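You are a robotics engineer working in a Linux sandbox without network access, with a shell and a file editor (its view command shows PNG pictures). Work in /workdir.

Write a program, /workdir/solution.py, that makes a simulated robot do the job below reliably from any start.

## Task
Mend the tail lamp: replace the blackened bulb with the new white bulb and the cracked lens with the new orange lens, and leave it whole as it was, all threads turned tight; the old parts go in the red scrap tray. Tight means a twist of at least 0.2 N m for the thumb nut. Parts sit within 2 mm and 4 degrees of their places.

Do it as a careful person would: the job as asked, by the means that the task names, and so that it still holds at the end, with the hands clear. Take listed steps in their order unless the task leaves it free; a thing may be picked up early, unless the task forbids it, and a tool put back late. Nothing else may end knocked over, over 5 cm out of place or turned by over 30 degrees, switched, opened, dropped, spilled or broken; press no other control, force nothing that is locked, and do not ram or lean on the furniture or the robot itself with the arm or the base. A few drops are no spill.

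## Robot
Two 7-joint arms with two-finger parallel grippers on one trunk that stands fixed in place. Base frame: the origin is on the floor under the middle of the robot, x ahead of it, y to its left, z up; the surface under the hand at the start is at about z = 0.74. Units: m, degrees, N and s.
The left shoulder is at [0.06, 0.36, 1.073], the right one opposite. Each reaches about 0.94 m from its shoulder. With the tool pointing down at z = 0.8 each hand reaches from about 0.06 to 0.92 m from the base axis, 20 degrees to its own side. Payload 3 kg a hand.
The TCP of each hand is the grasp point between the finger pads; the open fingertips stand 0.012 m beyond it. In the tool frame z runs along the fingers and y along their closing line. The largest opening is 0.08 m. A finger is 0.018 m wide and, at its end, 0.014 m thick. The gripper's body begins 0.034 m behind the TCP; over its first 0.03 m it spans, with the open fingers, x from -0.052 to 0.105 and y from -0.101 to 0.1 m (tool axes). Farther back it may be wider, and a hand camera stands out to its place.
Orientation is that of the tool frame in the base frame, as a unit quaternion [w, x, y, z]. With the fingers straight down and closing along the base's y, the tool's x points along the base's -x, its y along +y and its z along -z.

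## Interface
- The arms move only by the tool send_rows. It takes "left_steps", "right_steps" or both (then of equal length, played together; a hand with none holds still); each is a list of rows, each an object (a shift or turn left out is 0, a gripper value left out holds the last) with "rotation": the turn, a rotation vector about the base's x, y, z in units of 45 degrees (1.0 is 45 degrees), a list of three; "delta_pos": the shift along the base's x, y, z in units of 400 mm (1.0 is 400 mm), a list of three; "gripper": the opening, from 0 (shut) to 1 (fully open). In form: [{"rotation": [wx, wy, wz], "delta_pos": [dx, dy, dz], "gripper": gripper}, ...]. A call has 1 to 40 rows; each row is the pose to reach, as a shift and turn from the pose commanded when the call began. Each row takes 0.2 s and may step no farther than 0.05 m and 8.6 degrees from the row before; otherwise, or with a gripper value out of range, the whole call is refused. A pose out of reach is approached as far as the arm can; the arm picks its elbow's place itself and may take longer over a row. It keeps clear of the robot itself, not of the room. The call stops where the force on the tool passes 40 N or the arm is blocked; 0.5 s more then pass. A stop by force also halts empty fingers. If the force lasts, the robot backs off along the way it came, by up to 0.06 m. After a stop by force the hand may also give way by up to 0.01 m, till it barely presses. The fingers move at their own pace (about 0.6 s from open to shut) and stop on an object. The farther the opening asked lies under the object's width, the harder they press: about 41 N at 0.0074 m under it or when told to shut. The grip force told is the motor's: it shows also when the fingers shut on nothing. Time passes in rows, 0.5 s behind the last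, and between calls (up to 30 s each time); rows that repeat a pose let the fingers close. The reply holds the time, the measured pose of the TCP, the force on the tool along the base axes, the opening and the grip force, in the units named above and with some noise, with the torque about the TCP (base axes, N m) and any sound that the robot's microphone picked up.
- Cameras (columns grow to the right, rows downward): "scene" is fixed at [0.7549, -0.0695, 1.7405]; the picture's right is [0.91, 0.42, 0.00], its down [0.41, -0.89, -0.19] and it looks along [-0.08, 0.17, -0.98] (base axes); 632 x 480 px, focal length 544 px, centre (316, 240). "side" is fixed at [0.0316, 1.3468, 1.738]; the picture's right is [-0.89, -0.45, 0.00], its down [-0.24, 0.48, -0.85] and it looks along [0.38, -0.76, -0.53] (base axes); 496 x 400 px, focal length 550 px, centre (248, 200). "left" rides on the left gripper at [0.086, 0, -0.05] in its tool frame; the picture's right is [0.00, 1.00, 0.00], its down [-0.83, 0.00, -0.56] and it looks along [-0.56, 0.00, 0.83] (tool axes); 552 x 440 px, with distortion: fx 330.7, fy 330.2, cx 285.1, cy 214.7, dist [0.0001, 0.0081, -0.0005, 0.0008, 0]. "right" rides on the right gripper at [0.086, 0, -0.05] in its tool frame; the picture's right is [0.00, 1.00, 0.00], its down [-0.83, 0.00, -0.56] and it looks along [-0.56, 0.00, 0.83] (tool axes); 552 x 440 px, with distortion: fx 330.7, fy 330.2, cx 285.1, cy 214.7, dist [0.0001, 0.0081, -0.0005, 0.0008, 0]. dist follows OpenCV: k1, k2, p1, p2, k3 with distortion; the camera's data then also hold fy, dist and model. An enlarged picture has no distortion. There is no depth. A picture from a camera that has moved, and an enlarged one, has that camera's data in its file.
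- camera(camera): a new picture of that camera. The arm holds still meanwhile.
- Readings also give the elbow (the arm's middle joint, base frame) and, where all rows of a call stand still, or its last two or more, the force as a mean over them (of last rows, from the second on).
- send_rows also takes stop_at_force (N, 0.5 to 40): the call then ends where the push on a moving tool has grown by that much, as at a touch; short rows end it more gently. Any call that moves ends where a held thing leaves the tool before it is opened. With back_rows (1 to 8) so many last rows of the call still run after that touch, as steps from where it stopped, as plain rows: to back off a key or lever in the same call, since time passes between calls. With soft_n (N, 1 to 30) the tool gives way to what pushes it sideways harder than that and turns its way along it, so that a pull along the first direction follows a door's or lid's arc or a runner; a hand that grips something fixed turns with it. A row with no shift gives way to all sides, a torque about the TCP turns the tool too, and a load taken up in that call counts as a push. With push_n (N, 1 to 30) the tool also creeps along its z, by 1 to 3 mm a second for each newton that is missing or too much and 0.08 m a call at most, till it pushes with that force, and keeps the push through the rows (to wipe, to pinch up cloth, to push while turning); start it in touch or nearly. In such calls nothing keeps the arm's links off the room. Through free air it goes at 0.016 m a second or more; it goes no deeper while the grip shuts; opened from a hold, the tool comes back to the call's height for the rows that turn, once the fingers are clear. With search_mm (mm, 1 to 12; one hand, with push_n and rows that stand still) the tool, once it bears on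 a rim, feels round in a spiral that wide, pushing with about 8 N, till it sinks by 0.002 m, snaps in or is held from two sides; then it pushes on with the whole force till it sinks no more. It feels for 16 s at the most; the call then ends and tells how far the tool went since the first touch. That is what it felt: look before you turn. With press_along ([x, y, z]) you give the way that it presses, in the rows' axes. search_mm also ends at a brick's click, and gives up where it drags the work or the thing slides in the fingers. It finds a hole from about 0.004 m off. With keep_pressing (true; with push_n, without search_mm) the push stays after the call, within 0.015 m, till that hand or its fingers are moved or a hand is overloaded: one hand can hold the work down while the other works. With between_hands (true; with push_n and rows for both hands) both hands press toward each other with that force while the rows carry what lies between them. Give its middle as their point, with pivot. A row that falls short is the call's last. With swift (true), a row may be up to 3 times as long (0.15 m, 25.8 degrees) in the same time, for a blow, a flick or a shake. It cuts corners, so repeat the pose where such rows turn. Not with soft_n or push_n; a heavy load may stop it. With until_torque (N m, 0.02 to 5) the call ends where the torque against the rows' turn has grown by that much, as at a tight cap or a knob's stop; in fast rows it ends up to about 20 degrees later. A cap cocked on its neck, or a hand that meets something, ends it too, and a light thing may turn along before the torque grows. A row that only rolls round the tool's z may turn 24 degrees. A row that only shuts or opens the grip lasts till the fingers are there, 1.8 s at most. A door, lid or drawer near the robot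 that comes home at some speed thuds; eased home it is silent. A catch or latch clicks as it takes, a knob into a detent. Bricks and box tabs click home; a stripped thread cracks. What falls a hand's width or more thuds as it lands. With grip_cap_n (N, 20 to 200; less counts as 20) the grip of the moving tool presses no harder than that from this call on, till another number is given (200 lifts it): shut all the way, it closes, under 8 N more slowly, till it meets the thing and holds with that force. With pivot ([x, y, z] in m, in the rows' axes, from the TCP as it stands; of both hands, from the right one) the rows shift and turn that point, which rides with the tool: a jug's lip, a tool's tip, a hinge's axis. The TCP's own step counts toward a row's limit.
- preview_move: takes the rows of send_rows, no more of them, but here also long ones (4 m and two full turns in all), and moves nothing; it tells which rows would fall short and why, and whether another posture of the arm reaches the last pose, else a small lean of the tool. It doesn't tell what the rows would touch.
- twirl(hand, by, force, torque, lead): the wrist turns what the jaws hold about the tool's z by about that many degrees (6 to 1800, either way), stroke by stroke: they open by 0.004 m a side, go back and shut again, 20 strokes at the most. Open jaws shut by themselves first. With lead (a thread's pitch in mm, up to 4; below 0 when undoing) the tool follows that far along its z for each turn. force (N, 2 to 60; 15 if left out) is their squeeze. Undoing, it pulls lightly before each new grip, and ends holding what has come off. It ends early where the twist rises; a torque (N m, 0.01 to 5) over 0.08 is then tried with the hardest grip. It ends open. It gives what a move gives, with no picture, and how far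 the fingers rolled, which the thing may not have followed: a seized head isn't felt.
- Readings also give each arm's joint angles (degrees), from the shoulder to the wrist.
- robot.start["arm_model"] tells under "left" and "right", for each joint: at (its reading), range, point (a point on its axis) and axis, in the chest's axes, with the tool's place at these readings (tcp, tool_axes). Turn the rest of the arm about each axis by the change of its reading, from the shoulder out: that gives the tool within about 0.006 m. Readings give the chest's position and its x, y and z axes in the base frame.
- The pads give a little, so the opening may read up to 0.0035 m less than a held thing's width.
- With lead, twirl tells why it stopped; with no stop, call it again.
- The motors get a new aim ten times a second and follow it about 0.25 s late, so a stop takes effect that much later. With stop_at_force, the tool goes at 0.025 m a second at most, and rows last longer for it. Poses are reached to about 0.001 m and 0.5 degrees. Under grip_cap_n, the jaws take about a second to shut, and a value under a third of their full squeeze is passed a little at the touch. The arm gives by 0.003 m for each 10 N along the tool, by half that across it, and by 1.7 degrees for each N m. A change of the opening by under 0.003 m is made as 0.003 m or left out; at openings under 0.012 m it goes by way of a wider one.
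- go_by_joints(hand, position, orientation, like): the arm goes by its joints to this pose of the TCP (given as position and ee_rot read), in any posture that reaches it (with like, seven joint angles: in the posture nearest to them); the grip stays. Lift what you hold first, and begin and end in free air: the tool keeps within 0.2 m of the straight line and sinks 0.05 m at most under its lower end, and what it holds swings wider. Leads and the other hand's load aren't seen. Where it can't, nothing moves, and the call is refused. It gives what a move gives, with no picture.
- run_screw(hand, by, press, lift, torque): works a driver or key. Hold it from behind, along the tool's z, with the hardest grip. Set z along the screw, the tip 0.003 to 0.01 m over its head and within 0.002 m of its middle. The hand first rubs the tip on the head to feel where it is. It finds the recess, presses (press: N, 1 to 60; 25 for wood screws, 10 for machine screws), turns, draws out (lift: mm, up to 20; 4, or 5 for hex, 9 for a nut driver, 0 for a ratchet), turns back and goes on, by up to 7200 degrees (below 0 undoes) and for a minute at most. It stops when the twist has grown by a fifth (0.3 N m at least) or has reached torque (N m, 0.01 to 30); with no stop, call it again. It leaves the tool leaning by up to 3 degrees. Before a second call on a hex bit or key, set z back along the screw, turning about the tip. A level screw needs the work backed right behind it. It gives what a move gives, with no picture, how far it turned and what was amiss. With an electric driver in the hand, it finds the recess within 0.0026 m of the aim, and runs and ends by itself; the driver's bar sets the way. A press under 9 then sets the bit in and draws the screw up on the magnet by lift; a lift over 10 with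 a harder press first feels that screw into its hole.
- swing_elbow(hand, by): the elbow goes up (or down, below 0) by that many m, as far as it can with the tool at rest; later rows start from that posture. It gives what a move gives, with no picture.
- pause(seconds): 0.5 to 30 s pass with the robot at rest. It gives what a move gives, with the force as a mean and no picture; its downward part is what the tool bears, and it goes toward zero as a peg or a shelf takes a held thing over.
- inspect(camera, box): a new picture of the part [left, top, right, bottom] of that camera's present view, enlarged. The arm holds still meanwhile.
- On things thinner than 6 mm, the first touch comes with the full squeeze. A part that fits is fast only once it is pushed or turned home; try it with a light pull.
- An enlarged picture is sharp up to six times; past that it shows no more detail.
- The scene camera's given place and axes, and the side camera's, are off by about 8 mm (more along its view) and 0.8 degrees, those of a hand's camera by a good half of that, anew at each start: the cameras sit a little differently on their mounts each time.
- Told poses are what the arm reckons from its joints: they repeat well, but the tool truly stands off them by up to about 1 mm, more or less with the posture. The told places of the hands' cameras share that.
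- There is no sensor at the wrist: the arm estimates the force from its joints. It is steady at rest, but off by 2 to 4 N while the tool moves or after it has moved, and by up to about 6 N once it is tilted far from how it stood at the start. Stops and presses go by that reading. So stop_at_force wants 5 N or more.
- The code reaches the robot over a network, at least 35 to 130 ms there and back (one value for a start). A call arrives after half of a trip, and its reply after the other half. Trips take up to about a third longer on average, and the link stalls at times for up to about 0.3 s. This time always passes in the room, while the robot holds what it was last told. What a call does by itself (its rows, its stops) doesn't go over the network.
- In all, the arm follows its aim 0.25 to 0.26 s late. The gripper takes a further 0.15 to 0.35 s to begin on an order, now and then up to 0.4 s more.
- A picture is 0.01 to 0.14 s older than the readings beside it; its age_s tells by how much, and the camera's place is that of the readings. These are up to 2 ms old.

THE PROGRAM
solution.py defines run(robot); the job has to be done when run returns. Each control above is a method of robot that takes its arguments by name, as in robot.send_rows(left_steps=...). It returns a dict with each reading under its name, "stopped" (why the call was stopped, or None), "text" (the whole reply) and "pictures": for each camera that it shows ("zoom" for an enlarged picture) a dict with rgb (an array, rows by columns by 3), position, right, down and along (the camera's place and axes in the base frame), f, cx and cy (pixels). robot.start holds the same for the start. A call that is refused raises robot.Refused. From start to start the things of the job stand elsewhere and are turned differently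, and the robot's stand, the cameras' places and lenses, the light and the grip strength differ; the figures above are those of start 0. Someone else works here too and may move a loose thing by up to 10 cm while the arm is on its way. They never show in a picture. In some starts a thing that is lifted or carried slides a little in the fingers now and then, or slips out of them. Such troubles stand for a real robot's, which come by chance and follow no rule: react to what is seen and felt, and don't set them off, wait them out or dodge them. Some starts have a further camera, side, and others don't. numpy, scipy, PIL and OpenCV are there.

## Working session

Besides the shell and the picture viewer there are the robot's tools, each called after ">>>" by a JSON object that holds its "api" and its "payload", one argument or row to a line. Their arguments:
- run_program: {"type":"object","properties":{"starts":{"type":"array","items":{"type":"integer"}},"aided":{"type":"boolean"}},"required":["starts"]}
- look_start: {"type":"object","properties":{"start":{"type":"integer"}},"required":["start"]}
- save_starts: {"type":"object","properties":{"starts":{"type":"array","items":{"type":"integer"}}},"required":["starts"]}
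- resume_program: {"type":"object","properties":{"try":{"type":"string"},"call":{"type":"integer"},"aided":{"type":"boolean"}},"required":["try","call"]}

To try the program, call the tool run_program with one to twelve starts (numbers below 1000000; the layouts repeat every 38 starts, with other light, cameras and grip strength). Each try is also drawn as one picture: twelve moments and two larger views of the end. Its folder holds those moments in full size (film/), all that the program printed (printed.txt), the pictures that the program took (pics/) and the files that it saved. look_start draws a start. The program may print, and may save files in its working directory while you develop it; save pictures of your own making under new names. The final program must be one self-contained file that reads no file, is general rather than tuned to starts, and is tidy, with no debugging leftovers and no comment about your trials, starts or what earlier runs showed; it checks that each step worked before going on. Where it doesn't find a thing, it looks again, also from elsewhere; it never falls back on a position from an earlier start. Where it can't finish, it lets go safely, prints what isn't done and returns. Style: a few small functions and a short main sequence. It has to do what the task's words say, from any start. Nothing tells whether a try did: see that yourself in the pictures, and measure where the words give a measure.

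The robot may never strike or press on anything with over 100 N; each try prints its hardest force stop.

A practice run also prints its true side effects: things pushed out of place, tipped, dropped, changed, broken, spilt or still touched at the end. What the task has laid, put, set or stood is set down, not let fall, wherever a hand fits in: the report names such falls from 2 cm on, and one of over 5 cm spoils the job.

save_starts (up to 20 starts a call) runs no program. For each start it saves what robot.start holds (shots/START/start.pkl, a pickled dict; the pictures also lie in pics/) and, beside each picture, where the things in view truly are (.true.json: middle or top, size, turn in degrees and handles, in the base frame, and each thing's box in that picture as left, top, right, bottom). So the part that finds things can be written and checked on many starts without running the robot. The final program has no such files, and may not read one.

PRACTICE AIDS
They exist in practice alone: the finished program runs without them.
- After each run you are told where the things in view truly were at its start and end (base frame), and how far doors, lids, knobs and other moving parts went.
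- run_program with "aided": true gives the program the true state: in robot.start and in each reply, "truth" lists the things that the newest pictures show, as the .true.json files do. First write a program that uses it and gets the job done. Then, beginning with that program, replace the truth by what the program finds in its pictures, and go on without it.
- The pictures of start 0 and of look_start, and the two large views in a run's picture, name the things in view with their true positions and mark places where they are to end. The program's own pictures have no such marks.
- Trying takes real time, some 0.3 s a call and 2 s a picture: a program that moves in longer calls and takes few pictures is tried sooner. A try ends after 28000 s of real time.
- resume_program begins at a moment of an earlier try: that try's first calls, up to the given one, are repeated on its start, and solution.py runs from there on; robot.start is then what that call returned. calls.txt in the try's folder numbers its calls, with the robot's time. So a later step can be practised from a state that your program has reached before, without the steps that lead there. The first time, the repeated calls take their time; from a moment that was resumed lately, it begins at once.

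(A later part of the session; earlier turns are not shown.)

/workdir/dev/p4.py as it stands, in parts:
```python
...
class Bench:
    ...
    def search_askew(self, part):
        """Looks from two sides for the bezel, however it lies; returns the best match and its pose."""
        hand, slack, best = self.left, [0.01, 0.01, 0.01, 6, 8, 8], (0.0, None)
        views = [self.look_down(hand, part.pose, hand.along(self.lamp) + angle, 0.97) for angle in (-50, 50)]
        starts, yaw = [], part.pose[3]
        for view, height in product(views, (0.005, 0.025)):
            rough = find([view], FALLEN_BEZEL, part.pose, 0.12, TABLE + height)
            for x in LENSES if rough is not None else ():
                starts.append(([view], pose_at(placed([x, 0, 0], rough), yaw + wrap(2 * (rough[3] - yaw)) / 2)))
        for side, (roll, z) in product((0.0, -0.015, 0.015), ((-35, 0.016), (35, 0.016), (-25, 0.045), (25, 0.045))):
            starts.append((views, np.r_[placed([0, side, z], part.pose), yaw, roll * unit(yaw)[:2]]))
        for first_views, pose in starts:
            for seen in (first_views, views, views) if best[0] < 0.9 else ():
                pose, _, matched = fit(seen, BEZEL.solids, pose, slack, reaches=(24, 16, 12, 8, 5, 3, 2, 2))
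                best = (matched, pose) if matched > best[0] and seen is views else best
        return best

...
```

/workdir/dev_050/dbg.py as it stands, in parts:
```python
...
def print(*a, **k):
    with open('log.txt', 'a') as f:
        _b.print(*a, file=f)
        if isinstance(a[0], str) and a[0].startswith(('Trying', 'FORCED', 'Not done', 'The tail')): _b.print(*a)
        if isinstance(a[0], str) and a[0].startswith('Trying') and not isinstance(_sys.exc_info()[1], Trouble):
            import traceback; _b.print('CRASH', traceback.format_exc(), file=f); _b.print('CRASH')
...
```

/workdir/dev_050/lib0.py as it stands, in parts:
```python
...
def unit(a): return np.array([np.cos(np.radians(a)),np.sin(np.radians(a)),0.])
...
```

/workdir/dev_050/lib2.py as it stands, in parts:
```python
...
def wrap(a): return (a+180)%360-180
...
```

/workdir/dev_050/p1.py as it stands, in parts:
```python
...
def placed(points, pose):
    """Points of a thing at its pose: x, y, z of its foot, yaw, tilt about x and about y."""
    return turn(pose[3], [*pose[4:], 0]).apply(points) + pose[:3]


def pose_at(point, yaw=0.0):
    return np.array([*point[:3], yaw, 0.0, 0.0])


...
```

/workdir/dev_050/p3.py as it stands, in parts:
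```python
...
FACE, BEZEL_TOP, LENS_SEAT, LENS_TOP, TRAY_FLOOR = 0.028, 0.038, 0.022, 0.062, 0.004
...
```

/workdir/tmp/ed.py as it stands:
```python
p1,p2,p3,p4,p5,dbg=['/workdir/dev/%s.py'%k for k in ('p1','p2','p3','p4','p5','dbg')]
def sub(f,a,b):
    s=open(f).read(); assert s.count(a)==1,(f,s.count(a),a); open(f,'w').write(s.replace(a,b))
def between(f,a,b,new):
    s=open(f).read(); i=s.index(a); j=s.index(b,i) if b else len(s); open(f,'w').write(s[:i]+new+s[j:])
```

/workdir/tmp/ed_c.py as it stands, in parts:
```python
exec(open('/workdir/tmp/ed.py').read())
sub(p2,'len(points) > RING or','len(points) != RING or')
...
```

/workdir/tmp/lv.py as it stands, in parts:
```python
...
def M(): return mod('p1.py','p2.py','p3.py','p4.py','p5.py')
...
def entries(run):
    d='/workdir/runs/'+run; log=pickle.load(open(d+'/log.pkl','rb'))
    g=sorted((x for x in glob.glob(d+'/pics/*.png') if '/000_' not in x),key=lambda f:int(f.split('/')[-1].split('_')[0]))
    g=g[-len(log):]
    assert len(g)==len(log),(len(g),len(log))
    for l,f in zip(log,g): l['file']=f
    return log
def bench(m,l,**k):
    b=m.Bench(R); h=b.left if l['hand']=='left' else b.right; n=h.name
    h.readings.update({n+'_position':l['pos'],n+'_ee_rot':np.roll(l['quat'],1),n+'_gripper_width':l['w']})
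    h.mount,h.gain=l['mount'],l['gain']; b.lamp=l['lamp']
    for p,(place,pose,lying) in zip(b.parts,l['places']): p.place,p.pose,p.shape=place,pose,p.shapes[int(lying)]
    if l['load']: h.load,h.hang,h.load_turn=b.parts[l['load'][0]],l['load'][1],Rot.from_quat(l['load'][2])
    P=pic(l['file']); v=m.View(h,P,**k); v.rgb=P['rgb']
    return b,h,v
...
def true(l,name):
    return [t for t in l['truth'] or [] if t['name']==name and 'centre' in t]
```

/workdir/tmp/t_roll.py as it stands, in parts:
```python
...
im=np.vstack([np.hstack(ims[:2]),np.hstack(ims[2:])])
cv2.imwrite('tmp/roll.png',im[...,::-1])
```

>>> {"api": "run_program", "payload": {
  "starts": [2306,2344,2382],
  "aided": true
}}

```text
start 2306: the program ran to its end; ended at 708 s after 347 calls; force stops 0; side effects: none; picture: runs/052_start2306/film.png
truly, at the start (base frame, m): tail lamp body middle [0.675, -0.071, 0.766], turned -109.0 degrees; orange lens middle [0.6, 0.294, 0.76], turned -90.0 degrees; red lens middle [0.675, -0.071, 0.782], turned -109.0 degrees; white lens middle [0.655, -0.13, 0.782], turned -109.0 degrees; chrome bezel middle [0.675, -0.071, 0.773], turned -109.0 degrees; white bulb middle [0.499, 0.053, 0.751], turned 67.0 degrees; thumb nut middle [0.71, 0.029, 0.786], turned -109.0 degrees; thumb nut middle [0.64, -0.172, 0.786], turned -109.0 degrees; cracked lens middle [0.695, -0.013, 0.782], turned -109.0 degrees; red scrap tray inside top [0.67, -0.305, 0.744], turned -90.0 degrees; red scrap tray middle [0.67, -0.305, 0.755], turned -90.0 degrees; drilled block middle [0.69, 0.285, 0.749], turned -90.0 degrees; tail lamp leaflet middle [0.965, -0.025, 0.873], turned -99.0 degrees
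truly, at the end (base frame, m): tail lamp body middle [0.652, -0.053, 0.766], turned -113.0 degrees; orange lens middle [0.6, 0.294, 0.76], turned -90.0 degrees; red lens middle [0.651, -0.053, 0.782], turned -109.0 degrees; white lens middle [0.569, -0.108, 0.76], turned 168.0 degrees; chrome bezel middle [0.522, 0.393, 0.745], turned -112.0 degrees; white bulb middle [0.499, 0.053, 0.751], turned 67.0 degrees; white bulb middle [0.628, -0.11, 0.768], turned -113.0 degrees; thumb nut middle [0.646, 0.144, 0.747], turned -50.0 degrees; thumb nut middle [0.525, -0.05, 0.747], turned -24.0 degrees; blackened bulb middle [0.676, 0.004, 0.768], turned -113.0 degrees; cracked lens middle [0.564, 0.158, 0.76], turned -79.0 degrees; red scrap tray inside top [0.67, -0.305, 0.744], turned -90.0 degrees; red scrap tray middle [0.67, -0.305, 0.755], turned -90.0 degrees; drilled block middle [0.69, 0.285, 0.749], turned -90.0 degrees
FORCED 0.001 0.773 0 #140
FORCED 0.008 0.791 43 #176
Trying to fetch the bezel: the bezel isn't to be seen
Trying to fetch the bezel: the hand met something on its way to the bezel
Trying to fetch the bezel: the hand met something on its way to the bezel
Trying to fetch the bezel: something is in the way of the bezel
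FORCED 0.035 0.767 60 #316
Not done: loosen the blackened bulb; scrap the blackened bulb; fit the new bulb; fit the new lens; put the bezel back; screw a thumb nut tight; screw a thumb nut tight; put the lamp back

start 2344: the program ran to its end; ended at 683 s after 304 calls; force stops 0; side effects: none; picture: runs/052_start2344/film.png
truly, at the start (base frame, m): tail lamp body middle [0.675, -0.071, 0.766], turned -109.0 degrees; orange lens middle [0.6, 0.294, 0.76], turned -90.0 degrees; red lens middle [0.675, -0.071, 0.782], turned -109.0 degrees; white lens middle [0.655, -0.13, 0.782], turned -109.0 degrees; chrome bezel middle [0.675, -0.071, 0.773], turned -109.0 degrees; white bulb middle [0.499, 0.054, 0.751], turned 67.0 degrees; thumb nut middle [0.71, 0.029, 0.786], turned -109.0 degrees; thumb nut middle [0.64, -0.171, 0.786], turned -109.0 degrees; cracked lens middle [0.695, -0.013, 0.782], turned -109.0 degrees; red scrap tray inside top [0.67, -0.305, 0.744], turned -90.0 degrees; drilled block middle [0.69, 0.285, 0.749], turned -90.0 degrees; red scrap tray middle [0.67, -0.305, 0.755], turned -90.0 degrees
truly, at the end (base frame, m): tail lamp body middle [0.661, -0.055, 0.766], turned -113.0 degrees; orange lens middle [0.6, 0.294, 0.76], turned -90.0 degrees; red lens middle [0.661, -0.055, 0.782], turned -115.0 degrees; white lens middle [0.636, -0.113, 0.782], turned -113.0 degrees; chrome bezel middle [0.54, 0.131, 0.745], turned 117.0 degrees; white bulb middle [0.499, 0.054, 0.751], turned 67.0 degrees; thumb nut middle [0.645, 0.146, 0.747], turned -22.0 degrees; thumb nut middle [0.525, -0.05, 0.747], turned 34.0 degrees; cracked lens middle [0.685, 0.002, 0.782], turned -117.0 degrees; red scrap tray inside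 top [0.67, -0.306, 0.744], turned -90.0 degrees; red scrap tray middle [0.67, -0.306, 0.755], turned -90.0 degrees; drilled block middle [0.69, 0.285, 0.749], turned -90.0 degrees
FORCED -0.003 0.792 41 #143
Trying to recover the bezel: the hand met something on its way to the bezel
FORCED 0.038 0.76 34 #226
FORCED 0.048 0.745 0 #272
Not done: loosen the blackened bulb; scrap the blackened bulb; fit the new bulb; fit the new lens; put the bezel back; screw a thumb nut tight; screw a thumb nut tight; put the lamp back

start 2382: the program ran to its end; ended at 677 s after 300 calls; force stops 0; side effects: none; picture: runs/052_start2382/film.png
truly, at the start (base frame, m): tail lamp body middle [0.675, -0.071, 0.766], turned -109.0 degrees; orange lens middle [0.6, 0.294, 0.76], turned -90.0 degrees; red lens middle [0.675, -0.071, 0.782], turned -109.0 degrees; white lens middle [0.655, -0.13, 0.782], turned -109.0 degrees; chrome bezel middle [0.675, -0.071, 0.773], turned -109.0 degrees; white bulb middle [0.499, 0.053, 0.751], turned 67.0 degrees; thumb nut middle [0.71, 0.029, 0.786], turned -109.0 degrees; thumb nut middle [0.64, -0.172, 0.786], turned -109.0 degrees; cracked lens middle [0.695, -0.013, 0.782], turned -109.0 degrees; red scrap tray inside top [0.67, -0.305, 0.744], turned -90.0 degrees; drilled block middle [0.69, 0.285, 0.749], turned -90.0 degrees; red scrap tray middle [0.67, -0.305, 0.755], turned -90.0 degrees; tail lamp leaflet middle [0.965, -0.025, 0.873], turned -99.0 degrees
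truly, at the end (base frame, m): tail lamp body middle [0.663, -0.055, 0.766], turned -113.0 degrees; orange lens middle [0.6, 0.294, 0.76], turned -90.0 degrees; red lens middle [0.664, -0.055, 0.782], turned -111.0 degrees; white lens middle [0.639, -0.112, 0.782], turned -119.0 degrees; chrome bezel middle [0.673, -0.06, 0.791], turned -113.0 degrees; white bulb middle [0.499, 0.053, 0.751], turned 67.0 degrees; thumb nut middle [0.66, 0.146, 0.747], turned -91.0 degrees; thumb nut middle [0.525, -0.049, 0.747], turned -24.0 degrees; cracked lens middle [0.688, 0.001, 0.782], turned -118.0 degrees; red scrap tray inside top [0.67, -0.305, 0.744], turned -90.0 degrees; red scrap tray middle [0.67, -0.305, 0.755], turned -90.0 degrees; drilled block middle [0.69, 0.285, 0.749], turned -90.0 degrees
FORCED 0.0 0.793 18 #139
FORCED 0.007 0.791 43 #174
Trying to recover the bezel: the hand met something on its way to the bezel
Trying to recover the bezel: the hand met something on its way to the bezel
Trying to recover the bezel: the hand met something on its way to the bezel
Trying to recover the bezel: the hand met something on its way to the bezel
Trying to recover the bezel: the hand met something on its way to the bezel
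Trying to recover the bezel: the hand met something on its way to the bezel
Trying to recover the bezel: the hand met something on its way to the bezel
Not done: loosen the blackened bulb; scrap the blackened bulb; fit the new bulb; fit the new lens; put the bezel back; screw a thumb nut tight; screw a thumb nut tight; put the lamp back
```

```bash
cd /workdir && sed -n '/FORCED 0.008/,/Trying to fetch/p' runs/052_start2306/log.txt | cut -c1-240 | head -40; echo; sed -n '/FORCED 0.007/,$p' runs/052_start2382/log.txt | cut -c1-240 | head -50; echo;  sed -n '/FORCED -0.003/,/FORCED 0.038/p' runs/052_start2344/log.txt | cut -c1-240 | head -36
```

```text
FORCED 0.008 0.791 43 #176
 426.5 #177 r grip<let_go<free_hands [ 0.4001 -0.4201  1.0402] [-0.1  0.1] F [0.9, 1.2, -1.2] Tz -0.04 w 0.0802 j3 -5  
 427.2 #178 l grip<let_go<free_hands [ 0.6702 -0.0563  0.9289] [-114.2    0.1] F [0.4, 1.4, 0.2] Tz 0.05 w 0.0775 j3 39  
SEARCHED search_lamp bezel 0.52 [   0.6593   -0.048     0.768  -474.3623   -1.271    -2.6786] true [0.674, -0.061, 0.791] -114.0 43 #182
SEARCHED search_askew bezel 0.32 [   0.6557   -0.057     0.7344 -100.0487    2.9653   75.6347] true [0.674, -0.061, 0.791] -114.0 43 #186
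 451.7 #189 by joints left [-28.4, -36.3, 17.8, 156.3, 12.5, 59.4, -20.4] -> [-4.3, -34.9, -5.6, 156.6, -3.7, 58.3, -6.9] None
 456.5 #191    fit measure bezel [ 0.5755 -0.1459  0.74  ] [126.3   0.    0. ] m 0.14 moved [ 3.  -2.6  0. ] ('ERR', [-98.5, -84.9], 0.791, -114.0, 43) 
 479.4 #207    fit measure bezel [ 0.6993 -0.1228  0.74  ] [70.1  0.   0. ] m 0.29 moved [ 0.3 -0.8  0. ] ('ERR', [25.3, -61.8], 0.791, -114.0, 43) 
 479.4 #207    fit measure bezel [ 0.6556 -0.1528  0.74  ] [55.7  0.   0. ] m 0.24 moved [-1.4  5.2  0. ] ('ERR', [-18.4, -91.8], 0.791, -114.0, 43) 
 479.4 #207    fit measure bezel [ 0.7336 -0.0546  0.74  ] [70.4  0.   0. ] m 0.23 moved [ 7.6 -1.6  0. ] ('ERR', [59.6, 6.4], 0.791, -114.0, 43) 
HOLD (-0.05, 0, 0.0565, 0.075) [   0.6593   -0.048     0.768  -474.3623   -1.271    -2.6786]
 490.7 #214 l shift<pick_askew<retrieve [ 0.6767 -0.0012  0.831 ] [-114.5    0.2] F [0.5, 1.2, 0.6] Tz 0.09 w 0.0775 j3 9  
 493.8 #215 l shift<pick_askew<retrieve [ 0.6797 -0.002   0.7825] [-114.3   -0. ] F [4.0, 0.8, 0.1] Tz 0.23 w 0.0749 j3 7  
 499.3 #216 l grip<clasp<pick_askew [ 0.6802 -0.0026  0.7831] [-113.3    0.3] F [2.5, -0.6, 4.3] Tz 0.66 w 0.0536 j3 7  
 500.4 #217 l shift<pick_askew<retrieve [ 0.6796 -0.0027  0.789 ] [-113.7    0.1] F [2.1, -1.6, -2.4] Tz 0.41 w 0.0532 j3 7  
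 502.8 #218 l shift<pick_askew<retrieve [ 0.6798 -0.002   0.8139] [-114.3   -0. ] F [0.3, -0.1, -2.7] Tz 0.16 w 0.0528 j3 7  
 502.8    plan set_down [0.5694 0.15   0.7538] -449.2 0.0
 507.3 #220 l go<set_down<park [0.569  0.1498 0.765 ] [-89.4  -0. ] F [1.4, -0.6, 0.7] Tz 0.07 w 0.0521 j3 3 stopped in row 4 (left hand): the force on the tool changed by as much 
 508.4 #221 l shift<touch_down<feel_for [0.5691 0.1498 0.7649] [-89.4  -0. ] F [1.7, -0.7, 1.1] Tz 0.04 w 0.0521 j3 3 stopped in row 3 (left hand): the force on the tool changed by as much 
 509.4 #222 l shift<touch_down<feel_for [0.5691 0.1498 0.7649] [-89.2  -0. ] F [1.8, -0.2, 0.8] Tz 0.05 w 0.0521 j3 3 stopped in row 2 (left hand): the force on the tool changed by as much 
 510.4 #223 l grip<let_go<set_down [0.5691 0.1498 0.7649] [-89.2  -0. ] F [1.8, -0.4, 1.0] Tz 0.07 w 0.068 j3 3  
 511.5 #224 l shift<back_off<set_down [0.5696 0.1504 0.8096] [-89.2  -0. ] F [0.9, 0.8, -0.2] Tz 0.09 w 0.068 j3 4  
 513.6 #226    fit track lamp [ 0.6584 -0.0532  0.74  ] [-475.9    0.     0. ] m 0.31 moved [-4.5  0.4  0. ] ('ERR', [5.4, -0.2], 0.766, -112.0, 0) 
 513.6 #226    fit find_lamp lamp [ 0.6534 -0.0511  0.74  ] [247.6   0.    0. ] m 0.73 moved [3.6 2.  0. ] ('ERR', [0.4, 1.9], 0.766, -112.0, 0) 
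 514.7 #228    fit track lamp [ 0.6533 -0.0515  0.74  ] [247.6   0.    0. ] m 0.76 moved [-0.1 -0.4  0. ] ('ERR', [0.3, 1.5], 0.766, -112.0, 0) 
 514.7    plan reach_for [0.5696 0.0998 0.7538] -449.2 0.0
 516.8 #230    fit measure bezel [0.5706 0.0843 0.74  ] [163.5   0.    0. ] m 0.11 moved [ 2.5 -2.   0. ] ('ERR', [2.6, -9.7], 0.765, -91.0, 32) 
 516.8 #230    fit measure bezel [0.558  0.0614 0.74  ] [139.   0.   0.] m 0.10 moved [-1.7  0.1  0. ] ('ERR', [-10.0, -32.6], 0.765, -91.0, 32) 
 519.5 #232    fit measure bezel [0.6554 0.2778 0.74  ] [47.4  0.   0. ] m 0.16 moved [ 6.8 -3.1  0. ] ('ERR', [87.4, 183.8], 0.765, -91.0, 32) 
 522.6 #234    fit measure bezel [0.5674 0.0845 0.74  ] [149.2   0.    0. ] m 0.14 moved [-0.3  0.2  0. ] ('ERR', [-0.6, -9.5], 0.765, -91.0, 32) 
 522.6 #234    fit measure bezel [0.5657 0.0117 0.74  ] [89.5  0.   0. ] m 0.45 moved [-1.9 -2.1  0. ] ('ERR', [-2.3, -82.3], 0.765, -91.0, 32) 
 535.9 #243 by joints left [10.7, -36.9, -20.1, 156.2, -13.5, 59.6, 1.3] -> [-4.3, -34.7, -5.5, 156.4, -3.7, 58.3, -6.9] None
 543.6 #247    fit measure bezel [0.5712 0.0811 0.74  ] [161.   0.   0.] m 0.13 moved [ 1.2 -0.9  0. ] ('ERR', [3.2, -12.9], 0.765, -91.0, 32) 
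 543.6 #247    fit measure bezel [0.5661 0.0246 0.74  ] [89.4  0.   0. ] m 0.53 moved [-3.9 -0.4  0. ] ('ERR', [-1.9, -69.4], 0.765, -91.0, 32) 
 543.6 #247    fit measure bezel [0.5739 0.0324 0.74  ] [93.9  0.   0. ] m 0.35 moved [-1.1  3.4  0. ] ('ERR', [5.9, -61.6], 0.765, -91.0, 32) 
 543.6 #247    fit measure bezel [0.5724 0.0401 0.74  ] [139.4   0.    0. ] m 0.27 moved [5.4 3.1 0. ] ('ERR', [4.4, -53.9], 0.765, -91.0, 32) 
 543.6 #247    fit measure bezel [ 0.5481 -0.047   0.74  ] [3.4 0.  0. ] m 0.25 moved [-0.9 -0.   0. ] ('ERR', [-19.9, -141.0], 0.765, -91.0, 32) 
Trying to fetch the bezel: the bezel isn't to be seen

FORCED 0.007 0.791 43 #174
 428.3 #175 r grip<let_go<free_hands [ 0.4002 -0.4196  1.0396] [-0.1  0. ] F [0.3, 1.5, 1.2] Tz 0.11 w 0.0801 j3 -5  
 429.0 #176 l grip<let_go<free_hands [ 0.6715 -0.0545  0.9305] [-113.4    0.2] F [1.3, -0.2, 1.9] Tz -0.02 w 0.0778 j3 37  
SEARCHED search_lamp bezel 0.51 [   0.6621   -0.0499    0.768  -473.2682   -3.6611   -8.1574] true [0.677, -0.061, 0.791] -113.0 43 #180
SEARCHED search_askew bezel 0.65 [   0.6577   -0.0496    0.7838 -113.4039  -23.4367  -55.3125] true [0.677, -0.061, 0.791] -113.0 43 #184
HOLD (-0.031, -90, 0.016, 0.044) [   0.6577   -0.0496    0.7838 -113.4039  -23.4367  -55.3125]
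 459.7 #189 l shift<pick_askew<retrieve [0.619  0.0004 0.8156] [-203.5  -60.2] F [1.8, -0.2, 0.1] Tz -0.27 w 0.0437 j3 41  
 462.0 #190 l shift<pick_askew<retrieve [ 0.6461 -0.0107  0.799 ] [-203.6  -60. ] F [1.4, 1.0, 1.0] Tz -0.35 w 0.0437 j3 39 stopped in row 5 (left hand): the force on the tool changed by as much 
Trying to recover the bezel: the hand met something on its way to the bezel
 462.7 #191 r grip<let_go<free_hands [ 0.4002 -0.4196  1.0396] [-0.1  0. ] F [0.5, -0.3, 0.6] Tz 0.0 w 0.0801 j3 -5  
 463.9 #192 l grip<let_go<free_hands [ 0.6463 -0.0107  0.798 ] [-203.6  -60. ] F [2.4, 0.7, 1.4] Tz -0.29 w 0.0596 j3 38  
 464.8 #193 l shift<back_off<free_hands [ 0.6316 -0.0043  0.8347] [-203.8  -60. ] F [1.4, 1.3, 1.3] Tz -0.38 w 0.0596 j3 40  
SEARCHED search_lamp bezel 0.46 [   0.661    -0.0553    0.7684 -473.1644   -6.9228  -15.9381] true [0.677, -0.061, 0.791] -113.0 44 #197
SEARCHED search_askew bezel 0.9 [   0.6747   -0.0588    0.7872 -113.189    17.4264   40.8559] true [0.677, -0.061, 0.791] -113.0 44 #201
HOLD (0.0, 0, 0.0565, 0.075) [   0.6747   -0.0588    0.7872 -113.189    17.4264   40.8559]
 493.9 #206 l shift<pick_askew<retrieve [ 0.7146 -0.0756  0.8332] [-113.     0.2] F [0.9, -0.4, 1.3] Tz 0.03 w 0.0748 j3 23  ['left hand out of reach, approached as far as the arm can: row 2 (row 2: the arm is stretched; short by 0.001 m an
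 495.7 #207 l shift<pick_askew<retrieve [ 0.702  -0.0696  0.8215] [-112.9    0.2] F [-1.2, 1.9, 2.9] Tz 0.07 w 0.075 j3 22 stopped in row 3 (left hand): the force on the tool changed by as much 
Trying to recover the bezel: the hand met something on its way to the bezel
 496.5 #208 r grip<let_go<free_hands [ 0.4001 -0.4197  1.0397] [-0.1  0. ] F [1.1, 1.1, 0.5] Tz -0.1 w 0.0801 j3 -5  
 498.1 #209 l grip<let_go<free_hands [ 0.7035 -0.0698  0.8216] [-112.9    0.1] F [0.1, 1.7, 0.3] Tz 0.06 w 0.0798 j3 22  
 499.0 #210 l shift<back_off<free_hands [ 0.7053 -0.0709  0.8645] [-112.8    0.1] F [0.4, 0.4, 0.5] Tz 0.18 w 0.0798 j3 23  
SEARCHED search_lamp bezel 0.54 [   0.6614   -0.0494    0.768  -473.0455   -1.5854   -3.6307] true [0.676, -0.06, 0.791] -113.0 43 #214
SEARCHED search_askew bezel 0.91 [   0.6738   -0.0578    0.7869 -112.7981   16.6085   39.9341] true [0.676, -0.06, 0.791] -113.0 43 #218
HOLD (0.05, 0, 0.0565, 0.075) [   0.6738   -0.0578    0.7869 -112.7981   16.6085   39.9341]
 524.8 #223 l shift<pick_askew<retrieve [ 0.6927 -0.1194  0.8325] [-112.8    0.3] F [2.4, -0.4, -1.0] Tz 0.15 w 0.0748 j3 19  ['left hand out of reach, approached as far as the arm can: row 2 (row 2: the arm is stretched; short by 0.002 m a
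 526.5 #224 l shift<pick_askew<retrieve [ 0.6828 -0.1149  0.8226] [-112.8    0.1] F [1.8, 0.8, 3.4] Tz 0.0 w 0.0748 j3 19 stopped in row 3 (left hand): the force on the tool changed by as much 
Trying to recover the bezel: the hand met something on its way to the bezel
 527.3 #225 r grip<let_go<free_hands [ 0.4002 -0.4196  1.0397] [-0.1  0. ] F [0.8, 1.6, 1.2] Tz 0.1 w 0.0801 j3 -5  
 528.4 #226 l grip<let_go<free_hands [ 0.6835 -0.1158  0.8225] [-112.9    0.2] F [2.0, 0.1, 3.4] Tz 0.02 w 0.0795 j3 19  
 529.5 #227 l shift<back_off<free_hands [ 0.6842 -0.1169  0.867 ] [-112.8    0.2] F [0.8, -0.7, -1.3] Tz 0.07 w 0.0798 j3 20  
SEARCHED search_lamp bezel 0.49 [   0.659    -0.049     0.768  -473.2794    0.7931    2.2348] true [0.673, -0.059, 0.791] -113.0 42 #231
SEARCHED search_askew bezel 0.91 [   0.6705   -0.0569    0.7868 -113.3268   16.4621   38.8213] true [0.673, -0.059, 0.791] -113.0 42 #235
HOLD (-0.05, 0, 0.0565, 0.075) [   0.6705   -0.0569    0.7868 -113.3268   16.4621   38.8213]
 555.7 #240 l shift<pick_askew<retrieve [ 0.728  -0.0257  0.834 ] [-112.8   -0. ] F [0.3, 0.6, 1.0] Tz 0.11 w 0.0748 j3 15  ['left hand out of reach, approached as far as the arm can: row 3 (row 3: the arm is stretched; short by 0.002 m and
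 557.8 #241 l shift<pick_askew<retrieve [ 0.7117 -0.02    0.8172] [-112.8   -0. ] F [0.1, -0.2, 4.9] Tz -0.03 w 0.075 j3 16 stopped in row 4 (left hand): the force on the tool changed by as much 
Trying to recover the bezel: the hand met something on its way to the bezel
 558.5 #242 r grip<let_go<free_hands [ 0.4001 -0.4196  1.0397] [-0.1  0. ] F [0.4, 1.0, -0.1] Tz -0.05 w 0.0801 j3 -5  
 559.9 #243 l grip<let_go<free_hands [ 0.7122 -0.0203  0.8176] [-113.   -0.] F [0.2, -0.4, 2.2] Tz -0.03 w 0.0798 j3 16  
 560.9 #244 l shift<back_off<free_hands [ 0.7156 -0.0214  0.8591] [-113.     0.1] F [1.0, 0.0, 0.2] Tz 0.22 w 0.0798 j3 16  
SEARCHED search_lamp bezel 0.53 [   0.6595   -0.049     0.768  -473.2325    0.3663    1.0588] true [0.674, -0.059, 0.791] -113.0 42 #248
SEARCHED search_askew bezel 0.92 [   0.671    -0.0573    0.7865 -113.2514   16.4595   38.9606] true [0.674, -0.059, 0.791] -113.0 42 #252
HOLD (0.0, 180, 0.0565, 0.075) [   0.671    -0.0573    0.7865 -113.2514   16.4595   38.9606]
 589.5 #257 l shift<pick_askew<retrieve [ 0.7097 -0.0737  0.8346] [66.6  0. ] F [-0.4, 1.2, 0.4] Tz 0.13 w 0.0748 j3 -6  ['left hand out of reach, approached as far as the arm can: row 2 (row 2: the arm is stretched; short by 0.001 m and 3.
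 591.4 #258 l shift<pick_askew<retrieve [ 0.6949 -0.0675  0.8189] [66.6  0. ] F [-0.2, 1.8, 3.8] Tz 0.2 w 0.0748 j3 -6 stopped in row 4 (left hand): the force on the tool changed by as much 
Trying to recover the bezel: the hand met something on its way to the bezel
 592.1 #259 r grip<let_go<free_hands [ 0.4001 -0.4196  1.0397] [-0.1  0. ] F [0.2, 0.5, 1.3] Tz 0.06 w 0.0801 j3 -5  
 593.5 #260 l grip<let_go<free_hands [ 0.6948 -0.0675  0.8192] [66.6 -0.1] F [0.4, 1.4, 1.7] Tz 0.13 w 0.0798 j3 -6  
 594.6 #261 l shift<back_off<free_hands [ 0.698  -0.0686  0.8621] [66.5 -0.2] F [0.2, -0.8, 2.8] Tz 0.16 w 0.0798 j3 -7  
SEARCHED search_lamp bezel 0.48 [   0.6591   -0.0487    0.768  -473.2596    0.1768    0.8087] true [0.673, -0.059, 0.791] -113.0 42 #266
SEARCHED search_askew bezel 0.91 [   0.6707   -0.057     0.7867 -113.2511   16.5221   39.0477] true [0.673, -0.059, 0.791] -113.0 42 #270

FORCED -0.003 0.792 41 #143
 381.3 #144 r grip<let_go<free_hands [ 0.4005 -0.4201  1.0405] [-0.1 -0. ] F [0.2, -0.4, -1.1] Tz 0.08 w 0.08 j3 -5  
 382.1 #145 l grip<let_go<free_hands [ 0.6564 -0.0533  0.9294] [-113.7   -0. ] F [-2.0, 1.8, 1.3] Tz 0.08 w 0.0776 j3 41  
SEARCHED search_lamp bezel 0.4 [   0.6714   -0.0539    0.768  -472.9053   -6.4682  -10.7549] true [0.652, -0.051, 0.792] -112.0 41 #149
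SEARCHED search_askew bezel 0.28 [  0.6701  -0.08     0.7588 -65.6605  -9.5269 -60.1389] true [0.652, -0.051, 0.792] -112.0 41 #153
 409.4 #156 by joints left [-32.4, -37.2, 21.7, 156.2, 14.9, 60.0, -22.5] -> [-4.4, -34.7, -5.4, 156.5, -3.8, 58.2, -6.8] None
 418.2 #160    fit measure bezel [0.7263 0.0871 0.74  ] [125.3   0.    0. ] m 0.12 moved [-1.8  1.3  0. ] ('ERR', [74.3, 138.1], 0.792, -112.0, 41) 
 440.9 #174    fit measure bezel [ 0.7042 -0.1284  0.74  ] [75.7  0.   0. ] m 0.31 moved [3.7 4.1 0. ] ('ERR', [52.2, -77.4], 0.792, -112.0, 41) 
 440.9 #174    fit measure bezel [ 0.9128 -0.2647  0.74  ] [162.7   0.    0. ] m 0.31 moved [-5.2 -1.7  0. ] ('ERR', [260.8, -213.7], 0.792, -112.0, 41) 
 440.9 #174    fit measure bezel [ 0.6771 -0.1454  0.74  ] [67.6  0.   0. ] m 0.22 moved [2.1 0.6 0. ] ('ERR', [25.1, -94.4], 0.792, -112.0, 41) 
HOLD (0.05, 0, 0.0565, 0.075) [   0.6714   -0.0539    0.768  -472.9053   -6.4682  -10.7549]
 453.6 #181 l shift<pick_askew<retrieve [ 0.6404 -0.0924  0.832 ] [-113.    2.] F [-1.4, 1.1, -1.2] Tz -0.06 w 0.0776 j3 9  
 456.0 #182 l shift<pick_askew<retrieve [ 0.6452 -0.0972  0.7969] [-113.    2.] F [-1.8, 1.0, 1.4] Tz 0.03 w 0.0748 j3 8 stopped in row 6 (left hand): the force on the tool changed by as much 
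Trying to recover the bezel: the hand met something on its way to the bezel
 456.7 #183 r grip<let_go<free_hands [ 0.3998 -0.42    1.0401] [0.3 0.1] F [0.4, -0.8, -0.9] Tz 0.01 w 0.08 j3 14  
 457.7 #184 l grip<let_go<free_hands [ 0.6464 -0.0973  0.7971] [-113.    2.] F [-0.8, 1.2, -0.2] Tz -0.02 w 0.08 j3 8  
 458.8 #185 l shift<back_off<free_hands [ 0.6429 -0.095   0.8417] [-113.     1.7] F [-1.5, 0.3, 0.5] Tz 0.0 w 0.08 j3 12  
SEARCHED search_lamp bezel 0.49 [   0.6704   -0.0547    0.768  -473.0452   -5.6177  -10.9508] true [0.652, -0.052, 0.792] -113.0 42 #189
SEARCHED search_askew bezel 0.89 [   0.6545   -0.052     0.7876 -472.8059  -16.9228  -39.1298] true [0.652, -0.052, 0.792] -113.0 42 #193
HOLD (0.0, 0, 0.0565, 0.075) [   0.6545   -0.052     0.7876 -472.8059  -16.9228  -39.1298]
 488.1 #198 l shift<pick_askew<retrieve [ 0.6157 -0.0333  0.8348] [-112.8    0.7] F [0.4, 1.2, -0.6] Tz -0.13 w 0.0748 j3 -36  
 491.4 #199 l shift<pick_askew<retrieve [ 0.6459 -0.0496  0.7981] [-112.8    0.7] F [1.1, 1.1, -3.0] Tz 0.02 w 0.0748 j3 -31  
 493.1 #200 l grip<clasp<pick_askew [ 0.6455 -0.0492  0.7976] [-112.8    0.6] F [-0.2, 1.7, -1.7] Tz -0.02 w 0.0566 j3 -31  
 495.6 #201 l shift<pick_askew<retrieve [ 0.6447 -0.0499  0.8249] [-112.4   -0.1] F [-1.0, -0.1, -1.8] Tz 0.02 w 0.0566 j3 18  
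 498.0 #202 l shift<pick_askew<retrieve [ 0.6449 -0.0493  0.8504] [-112.4   -0.1] F [-1.8, 0.8, -1.3] Tz -0.05 w 0.0566 j3 18  
 498.0    plan set_down [0.54   0.145  0.7538] -423.7 0.0
 502.5 #204 l go<set_down<park [0.5405 0.1442 0.7617] [-63.6   0.2] F [-0.6, 0.3, -1.8] Tz 0.01 w 0.0566 j3 6  
 504.4 #205 l shift<touch_down<feel_for [0.5405 0.1445 0.7542] [-63.6   0.2] F [1.1, 0.4, -2.7] Tz -0.04 w 0.0566 j3 6 stopped in row 7 (left hand): the force on the tool changed by as much 
 505.6 #206 l grip<let_go<set_down [0.5404 0.1447 0.7541] [-63.5   0.1] F [1.0, 0.9, -0.5] Tz -0.03 w 0.0726 j3 6  
 506.6 #207 l shift<back_off<set_down [0.5403 0.1446 0.7989] [-63.6   0.1] F [1.6, 1.0, 0.4] Tz -0.12 w 0.0726 j3 8  
 507.3 #208 r grip<let_go<free_hands [ 0.3999 -0.4199  1.04  ] [0.3 0.1] F [-0.9, -0.4, -1.0] Tz -0.03 w 0.08 j3 14  
 508.3 #209 l grip<let_go<free_hands [0.5404 0.1445 0.799 ] [-63.5   0.1] F [0.9, 1.1, 0.3] Tz -0.11 w 0.0796 j3 8  
 509.2 #210 l shift<back_off<free_hands [0.5403 0.1443 0.8431] [-63.5   0.1] F [-0.4, 0.4, -0.2] Tz 0.06 w 0.0796 j3 9  
 511.4 #212    fit track lamp [ 0.6614 -0.0548  0.74  ] [-473.3    0.     0. ] m 0.90 moved [ 2.2 -0.5  0. ] ('ERR', [-0.6, 1.2], 0.766, -113.0, 0) 
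 511.4    plan reach_for [0.5406 0.1445 0.7538] -423.7 0.0
 513.7 #214    fit measure bezel [0.54   0.1461 0.74  ] [115.9   0.    0. ] m 0.99 moved [ 0.4 -0.4  0. ] ('ERR', [-0.0, 1.1], 0.745, -64.0, 0) 
```

```bash
cd /workdir && cat > tmp/t_v.py <<'E'
import sys,re,time; sys.path.insert(0,'tmp')
from lv import *
m=M()
ims=[]
for run,lo,hi in (('052_start2306',177,215),('052_start2382',175,186)):
    L=entries(run)
    ls=[l for l in L if lo<=l['n']<=hi][:4]
    for l in ls:
        b,h,v=bench(m,l); im=v.rgb.copy(); cv2.putText(im,'%s %d'%(run,l['n']),(5,20),0,0.6,(255,255,0),2); ims.append(im)
while len(ims)%4: ims.append(ims[0]*0)
im=np.vstack([np.hstack(ims[k:k+4]) for k in range(0,len(ims),4)])
cv2.imwrite('tmp/roll.png',cv2.resize(im,None,fx=0.85,fy=0.85,interpolation=cv2.INTER_AREA)[...,::-1])
E
python3 tmp/t_v.py
```

```text
(no output)
```

View /workdir/tmp/roll.png

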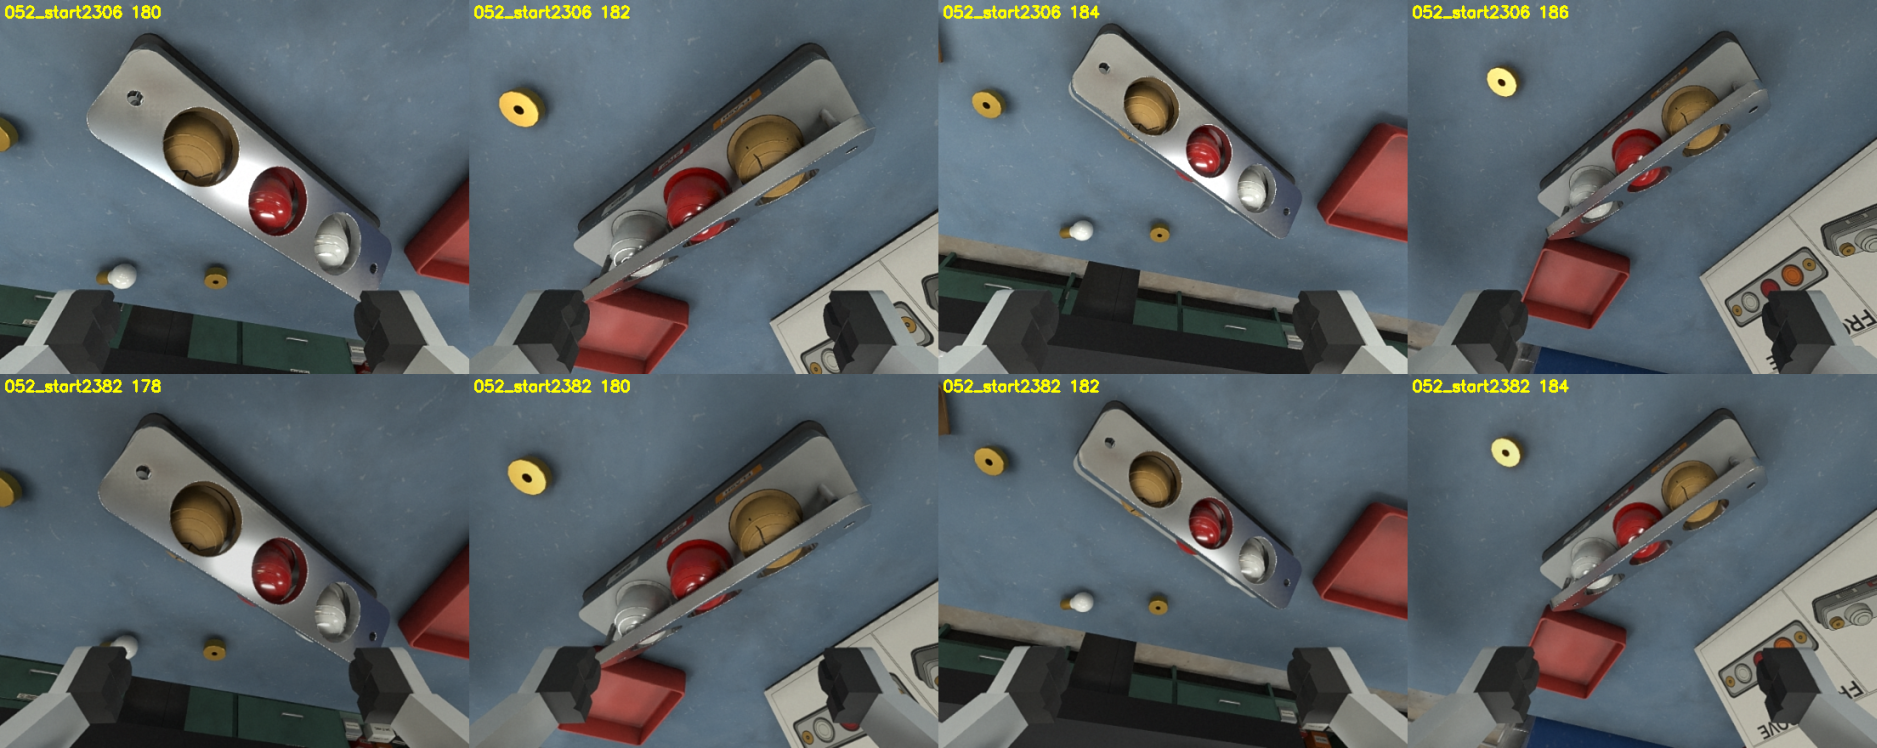

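```bash
cd /workdir && python3 - <<'E'
exec(open('/workdir/tmp/ed.py').read())
sub(p4,'''        for side, (roll, z) in product((0.0, -0.015, 0.015), ((-35, 0.016), (35, 0.016), (-25, 0.045), (25, 0.045))):
            starts.append((views, np.r_[placed([0, side, z], part.pose), yaw, roll * unit(yaw)[:2]]))
''','''        on_domes = pose_at(self.lamp, yaw + wrap(2 * (self.lamp[3] - yaw)) / 2)
        rolled = [(on_domes, 0.0, FACE, 0), *((on_domes, -0.0003 * roll, 0.047, roll) for roll in range(-45, 46, 15)),
                  *product([part.pose], (0.0, -0.015, 0.015), (0.016, 0.055), (0, -35, 35))]
        for foot, side, z, roll in rolled:
            starts.append((views, np.r_[placed([0, side, z], foot), foot[3], roll * unit(foot[3])[:2]]))
''')
E
cat > tmp/t_all.py <<'E'
import sys,re,time,glob; sys.path.insert(0,'tmp')
from lv import *
from multiprocessing import Pool
def one(s):
    m=M(); out=[]
    txt=open('runs/%s/log.txt'%s).read()
    ev=re.findall(r'SEARCHED (search_\w+) bezel ([\d.]+).*#(\d+)',txt)
    ns=[(int(n),k) for i,(k,sc,n) in enumerate(ev) if k=='search_askew' or float(sc)>=0.62]
    L=entries(s); seen=set()
    for n,k in ns:
        ls=[l for l in L if l['n']<=n][-2:]
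        t=[x for l in ls for x in true(l,'chrome bezel')]
        key=t and (tuple(np.round(t[-1]['centre'],2)),t[-1]['tilt']//5)
        if not t or key in seen: continue
        seen.add(key)
        bs=[bench(m,l) for l in ls]; b=bs[0][0]; vs=iter([x[2] for x in bs])
        b.look_down=lambda *a,**k: next(vs)
        t0=time.time(); r=b.search_askew(b.bezel)
        c=m.placed([0,0,0.005],r[1]); tt=t[-1]['tilt']; tt=min(tt,180-tt)
        out.append('%s %d %s score %.2f err %.1f tilt %.0f true %d z %.3f  %.1fs'%(s,n,k[7:],r[0],1000*np.linalg.norm(c-t[-1]['centre']),np.hypot(*r[1][4:]),tt,t[-1]['centre'][2],time.time()-t0))
    return out
runs=[x.split('/')[-1] for p in sys.argv[1:] for x in sorted(glob.glob('runs/%s_*'%p))]
with Pool(4) as P:
    for o in P.map(one,runs): print('\n'.join(o))
E
OMP_NUM_THREADS=1 OPENBLAS_NUM_THREADS=1 python3 tmp/t_all.py 050 051 052 > tmp/all.txt; wc -l tmp/all.txt; awk '$5<0.86 || $7>4.5 || $13>0.77' tmp/all.txt
```

```text
82 tmp/all.txt
050_start2287 230 askew score 0.99 err 1.9 tilt 18 true 17 z 0.781  1.2s
051_start2281 142 lamp score 0.96 err 1.5 tilt 21 true 21 z 0.792  5.4s
051_start2281 286 lamp score 0.73 err 1.3 tilt 0 true 0 z 0.773  10.7s
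051_start2284 133 lamp score 0.75 err 1.6 tilt 0 true 0 z 0.773  11.2s
051_start2284 247 askew score 0.99 err 1.8 tilt 30 true 30 z 0.792  5.2s
051_start2287 156 askew score 0.96 err 1.5 tilt 31 true 31 z 0.794  4.7s
051_start2287 281 askew score 0.96 err 1.3 tilt 32 true 32 z 0.792  4.5s
051_start2306 145 lamp score 0.74 err 1.7 tilt 0 true 0 z 0.773  11.3s
051_start2312 134 lamp score 0.96 err 1.0 tilt 21 true 21 z 0.792  4.9s
051_start2312 253 lamp score 0.96 err 0.7 tilt 17 true 17 z 0.790  4.4s
051_start2314 125 lamp score 0.75 err 2.0 tilt 0 true 0 z 0.773  10.5s
051_start2314 157 lamp score 0.94 err 1.6 tilt 21 true 22 z 0.792  4.8s
051_start2314 273 lamp score 0.95 err 1.6 tilt 18 true 18 z 0.790  4.8s
051_start2314 391 askew score 0.96 err 1.9 tilt 21 true 22 z 0.792  1.9s
052_start2306 146 lamp score 0.73 err 1.6 tilt 0 true 0 z 0.773  10.1s
052_start2306 186 askew score 0.91 err 2.3 tilt 43 true 43 z 0.791  4.5s
052_start2344 153 askew score 0.89 err 0.9 tilt 41 true 41 z 0.792  8.9s
052_start2382 145 lamp score 0.96 err 1.6 tilt 17 true 18 z 0.793  3.6s
052_start2382 184 askew score 0.92 err 1.3 tilt 44 true 43 z 0.791  4.5s
052_start2382 235 askew score 0.92 err 1.2 tilt 42 true 42 z 0.791  4.1s
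```

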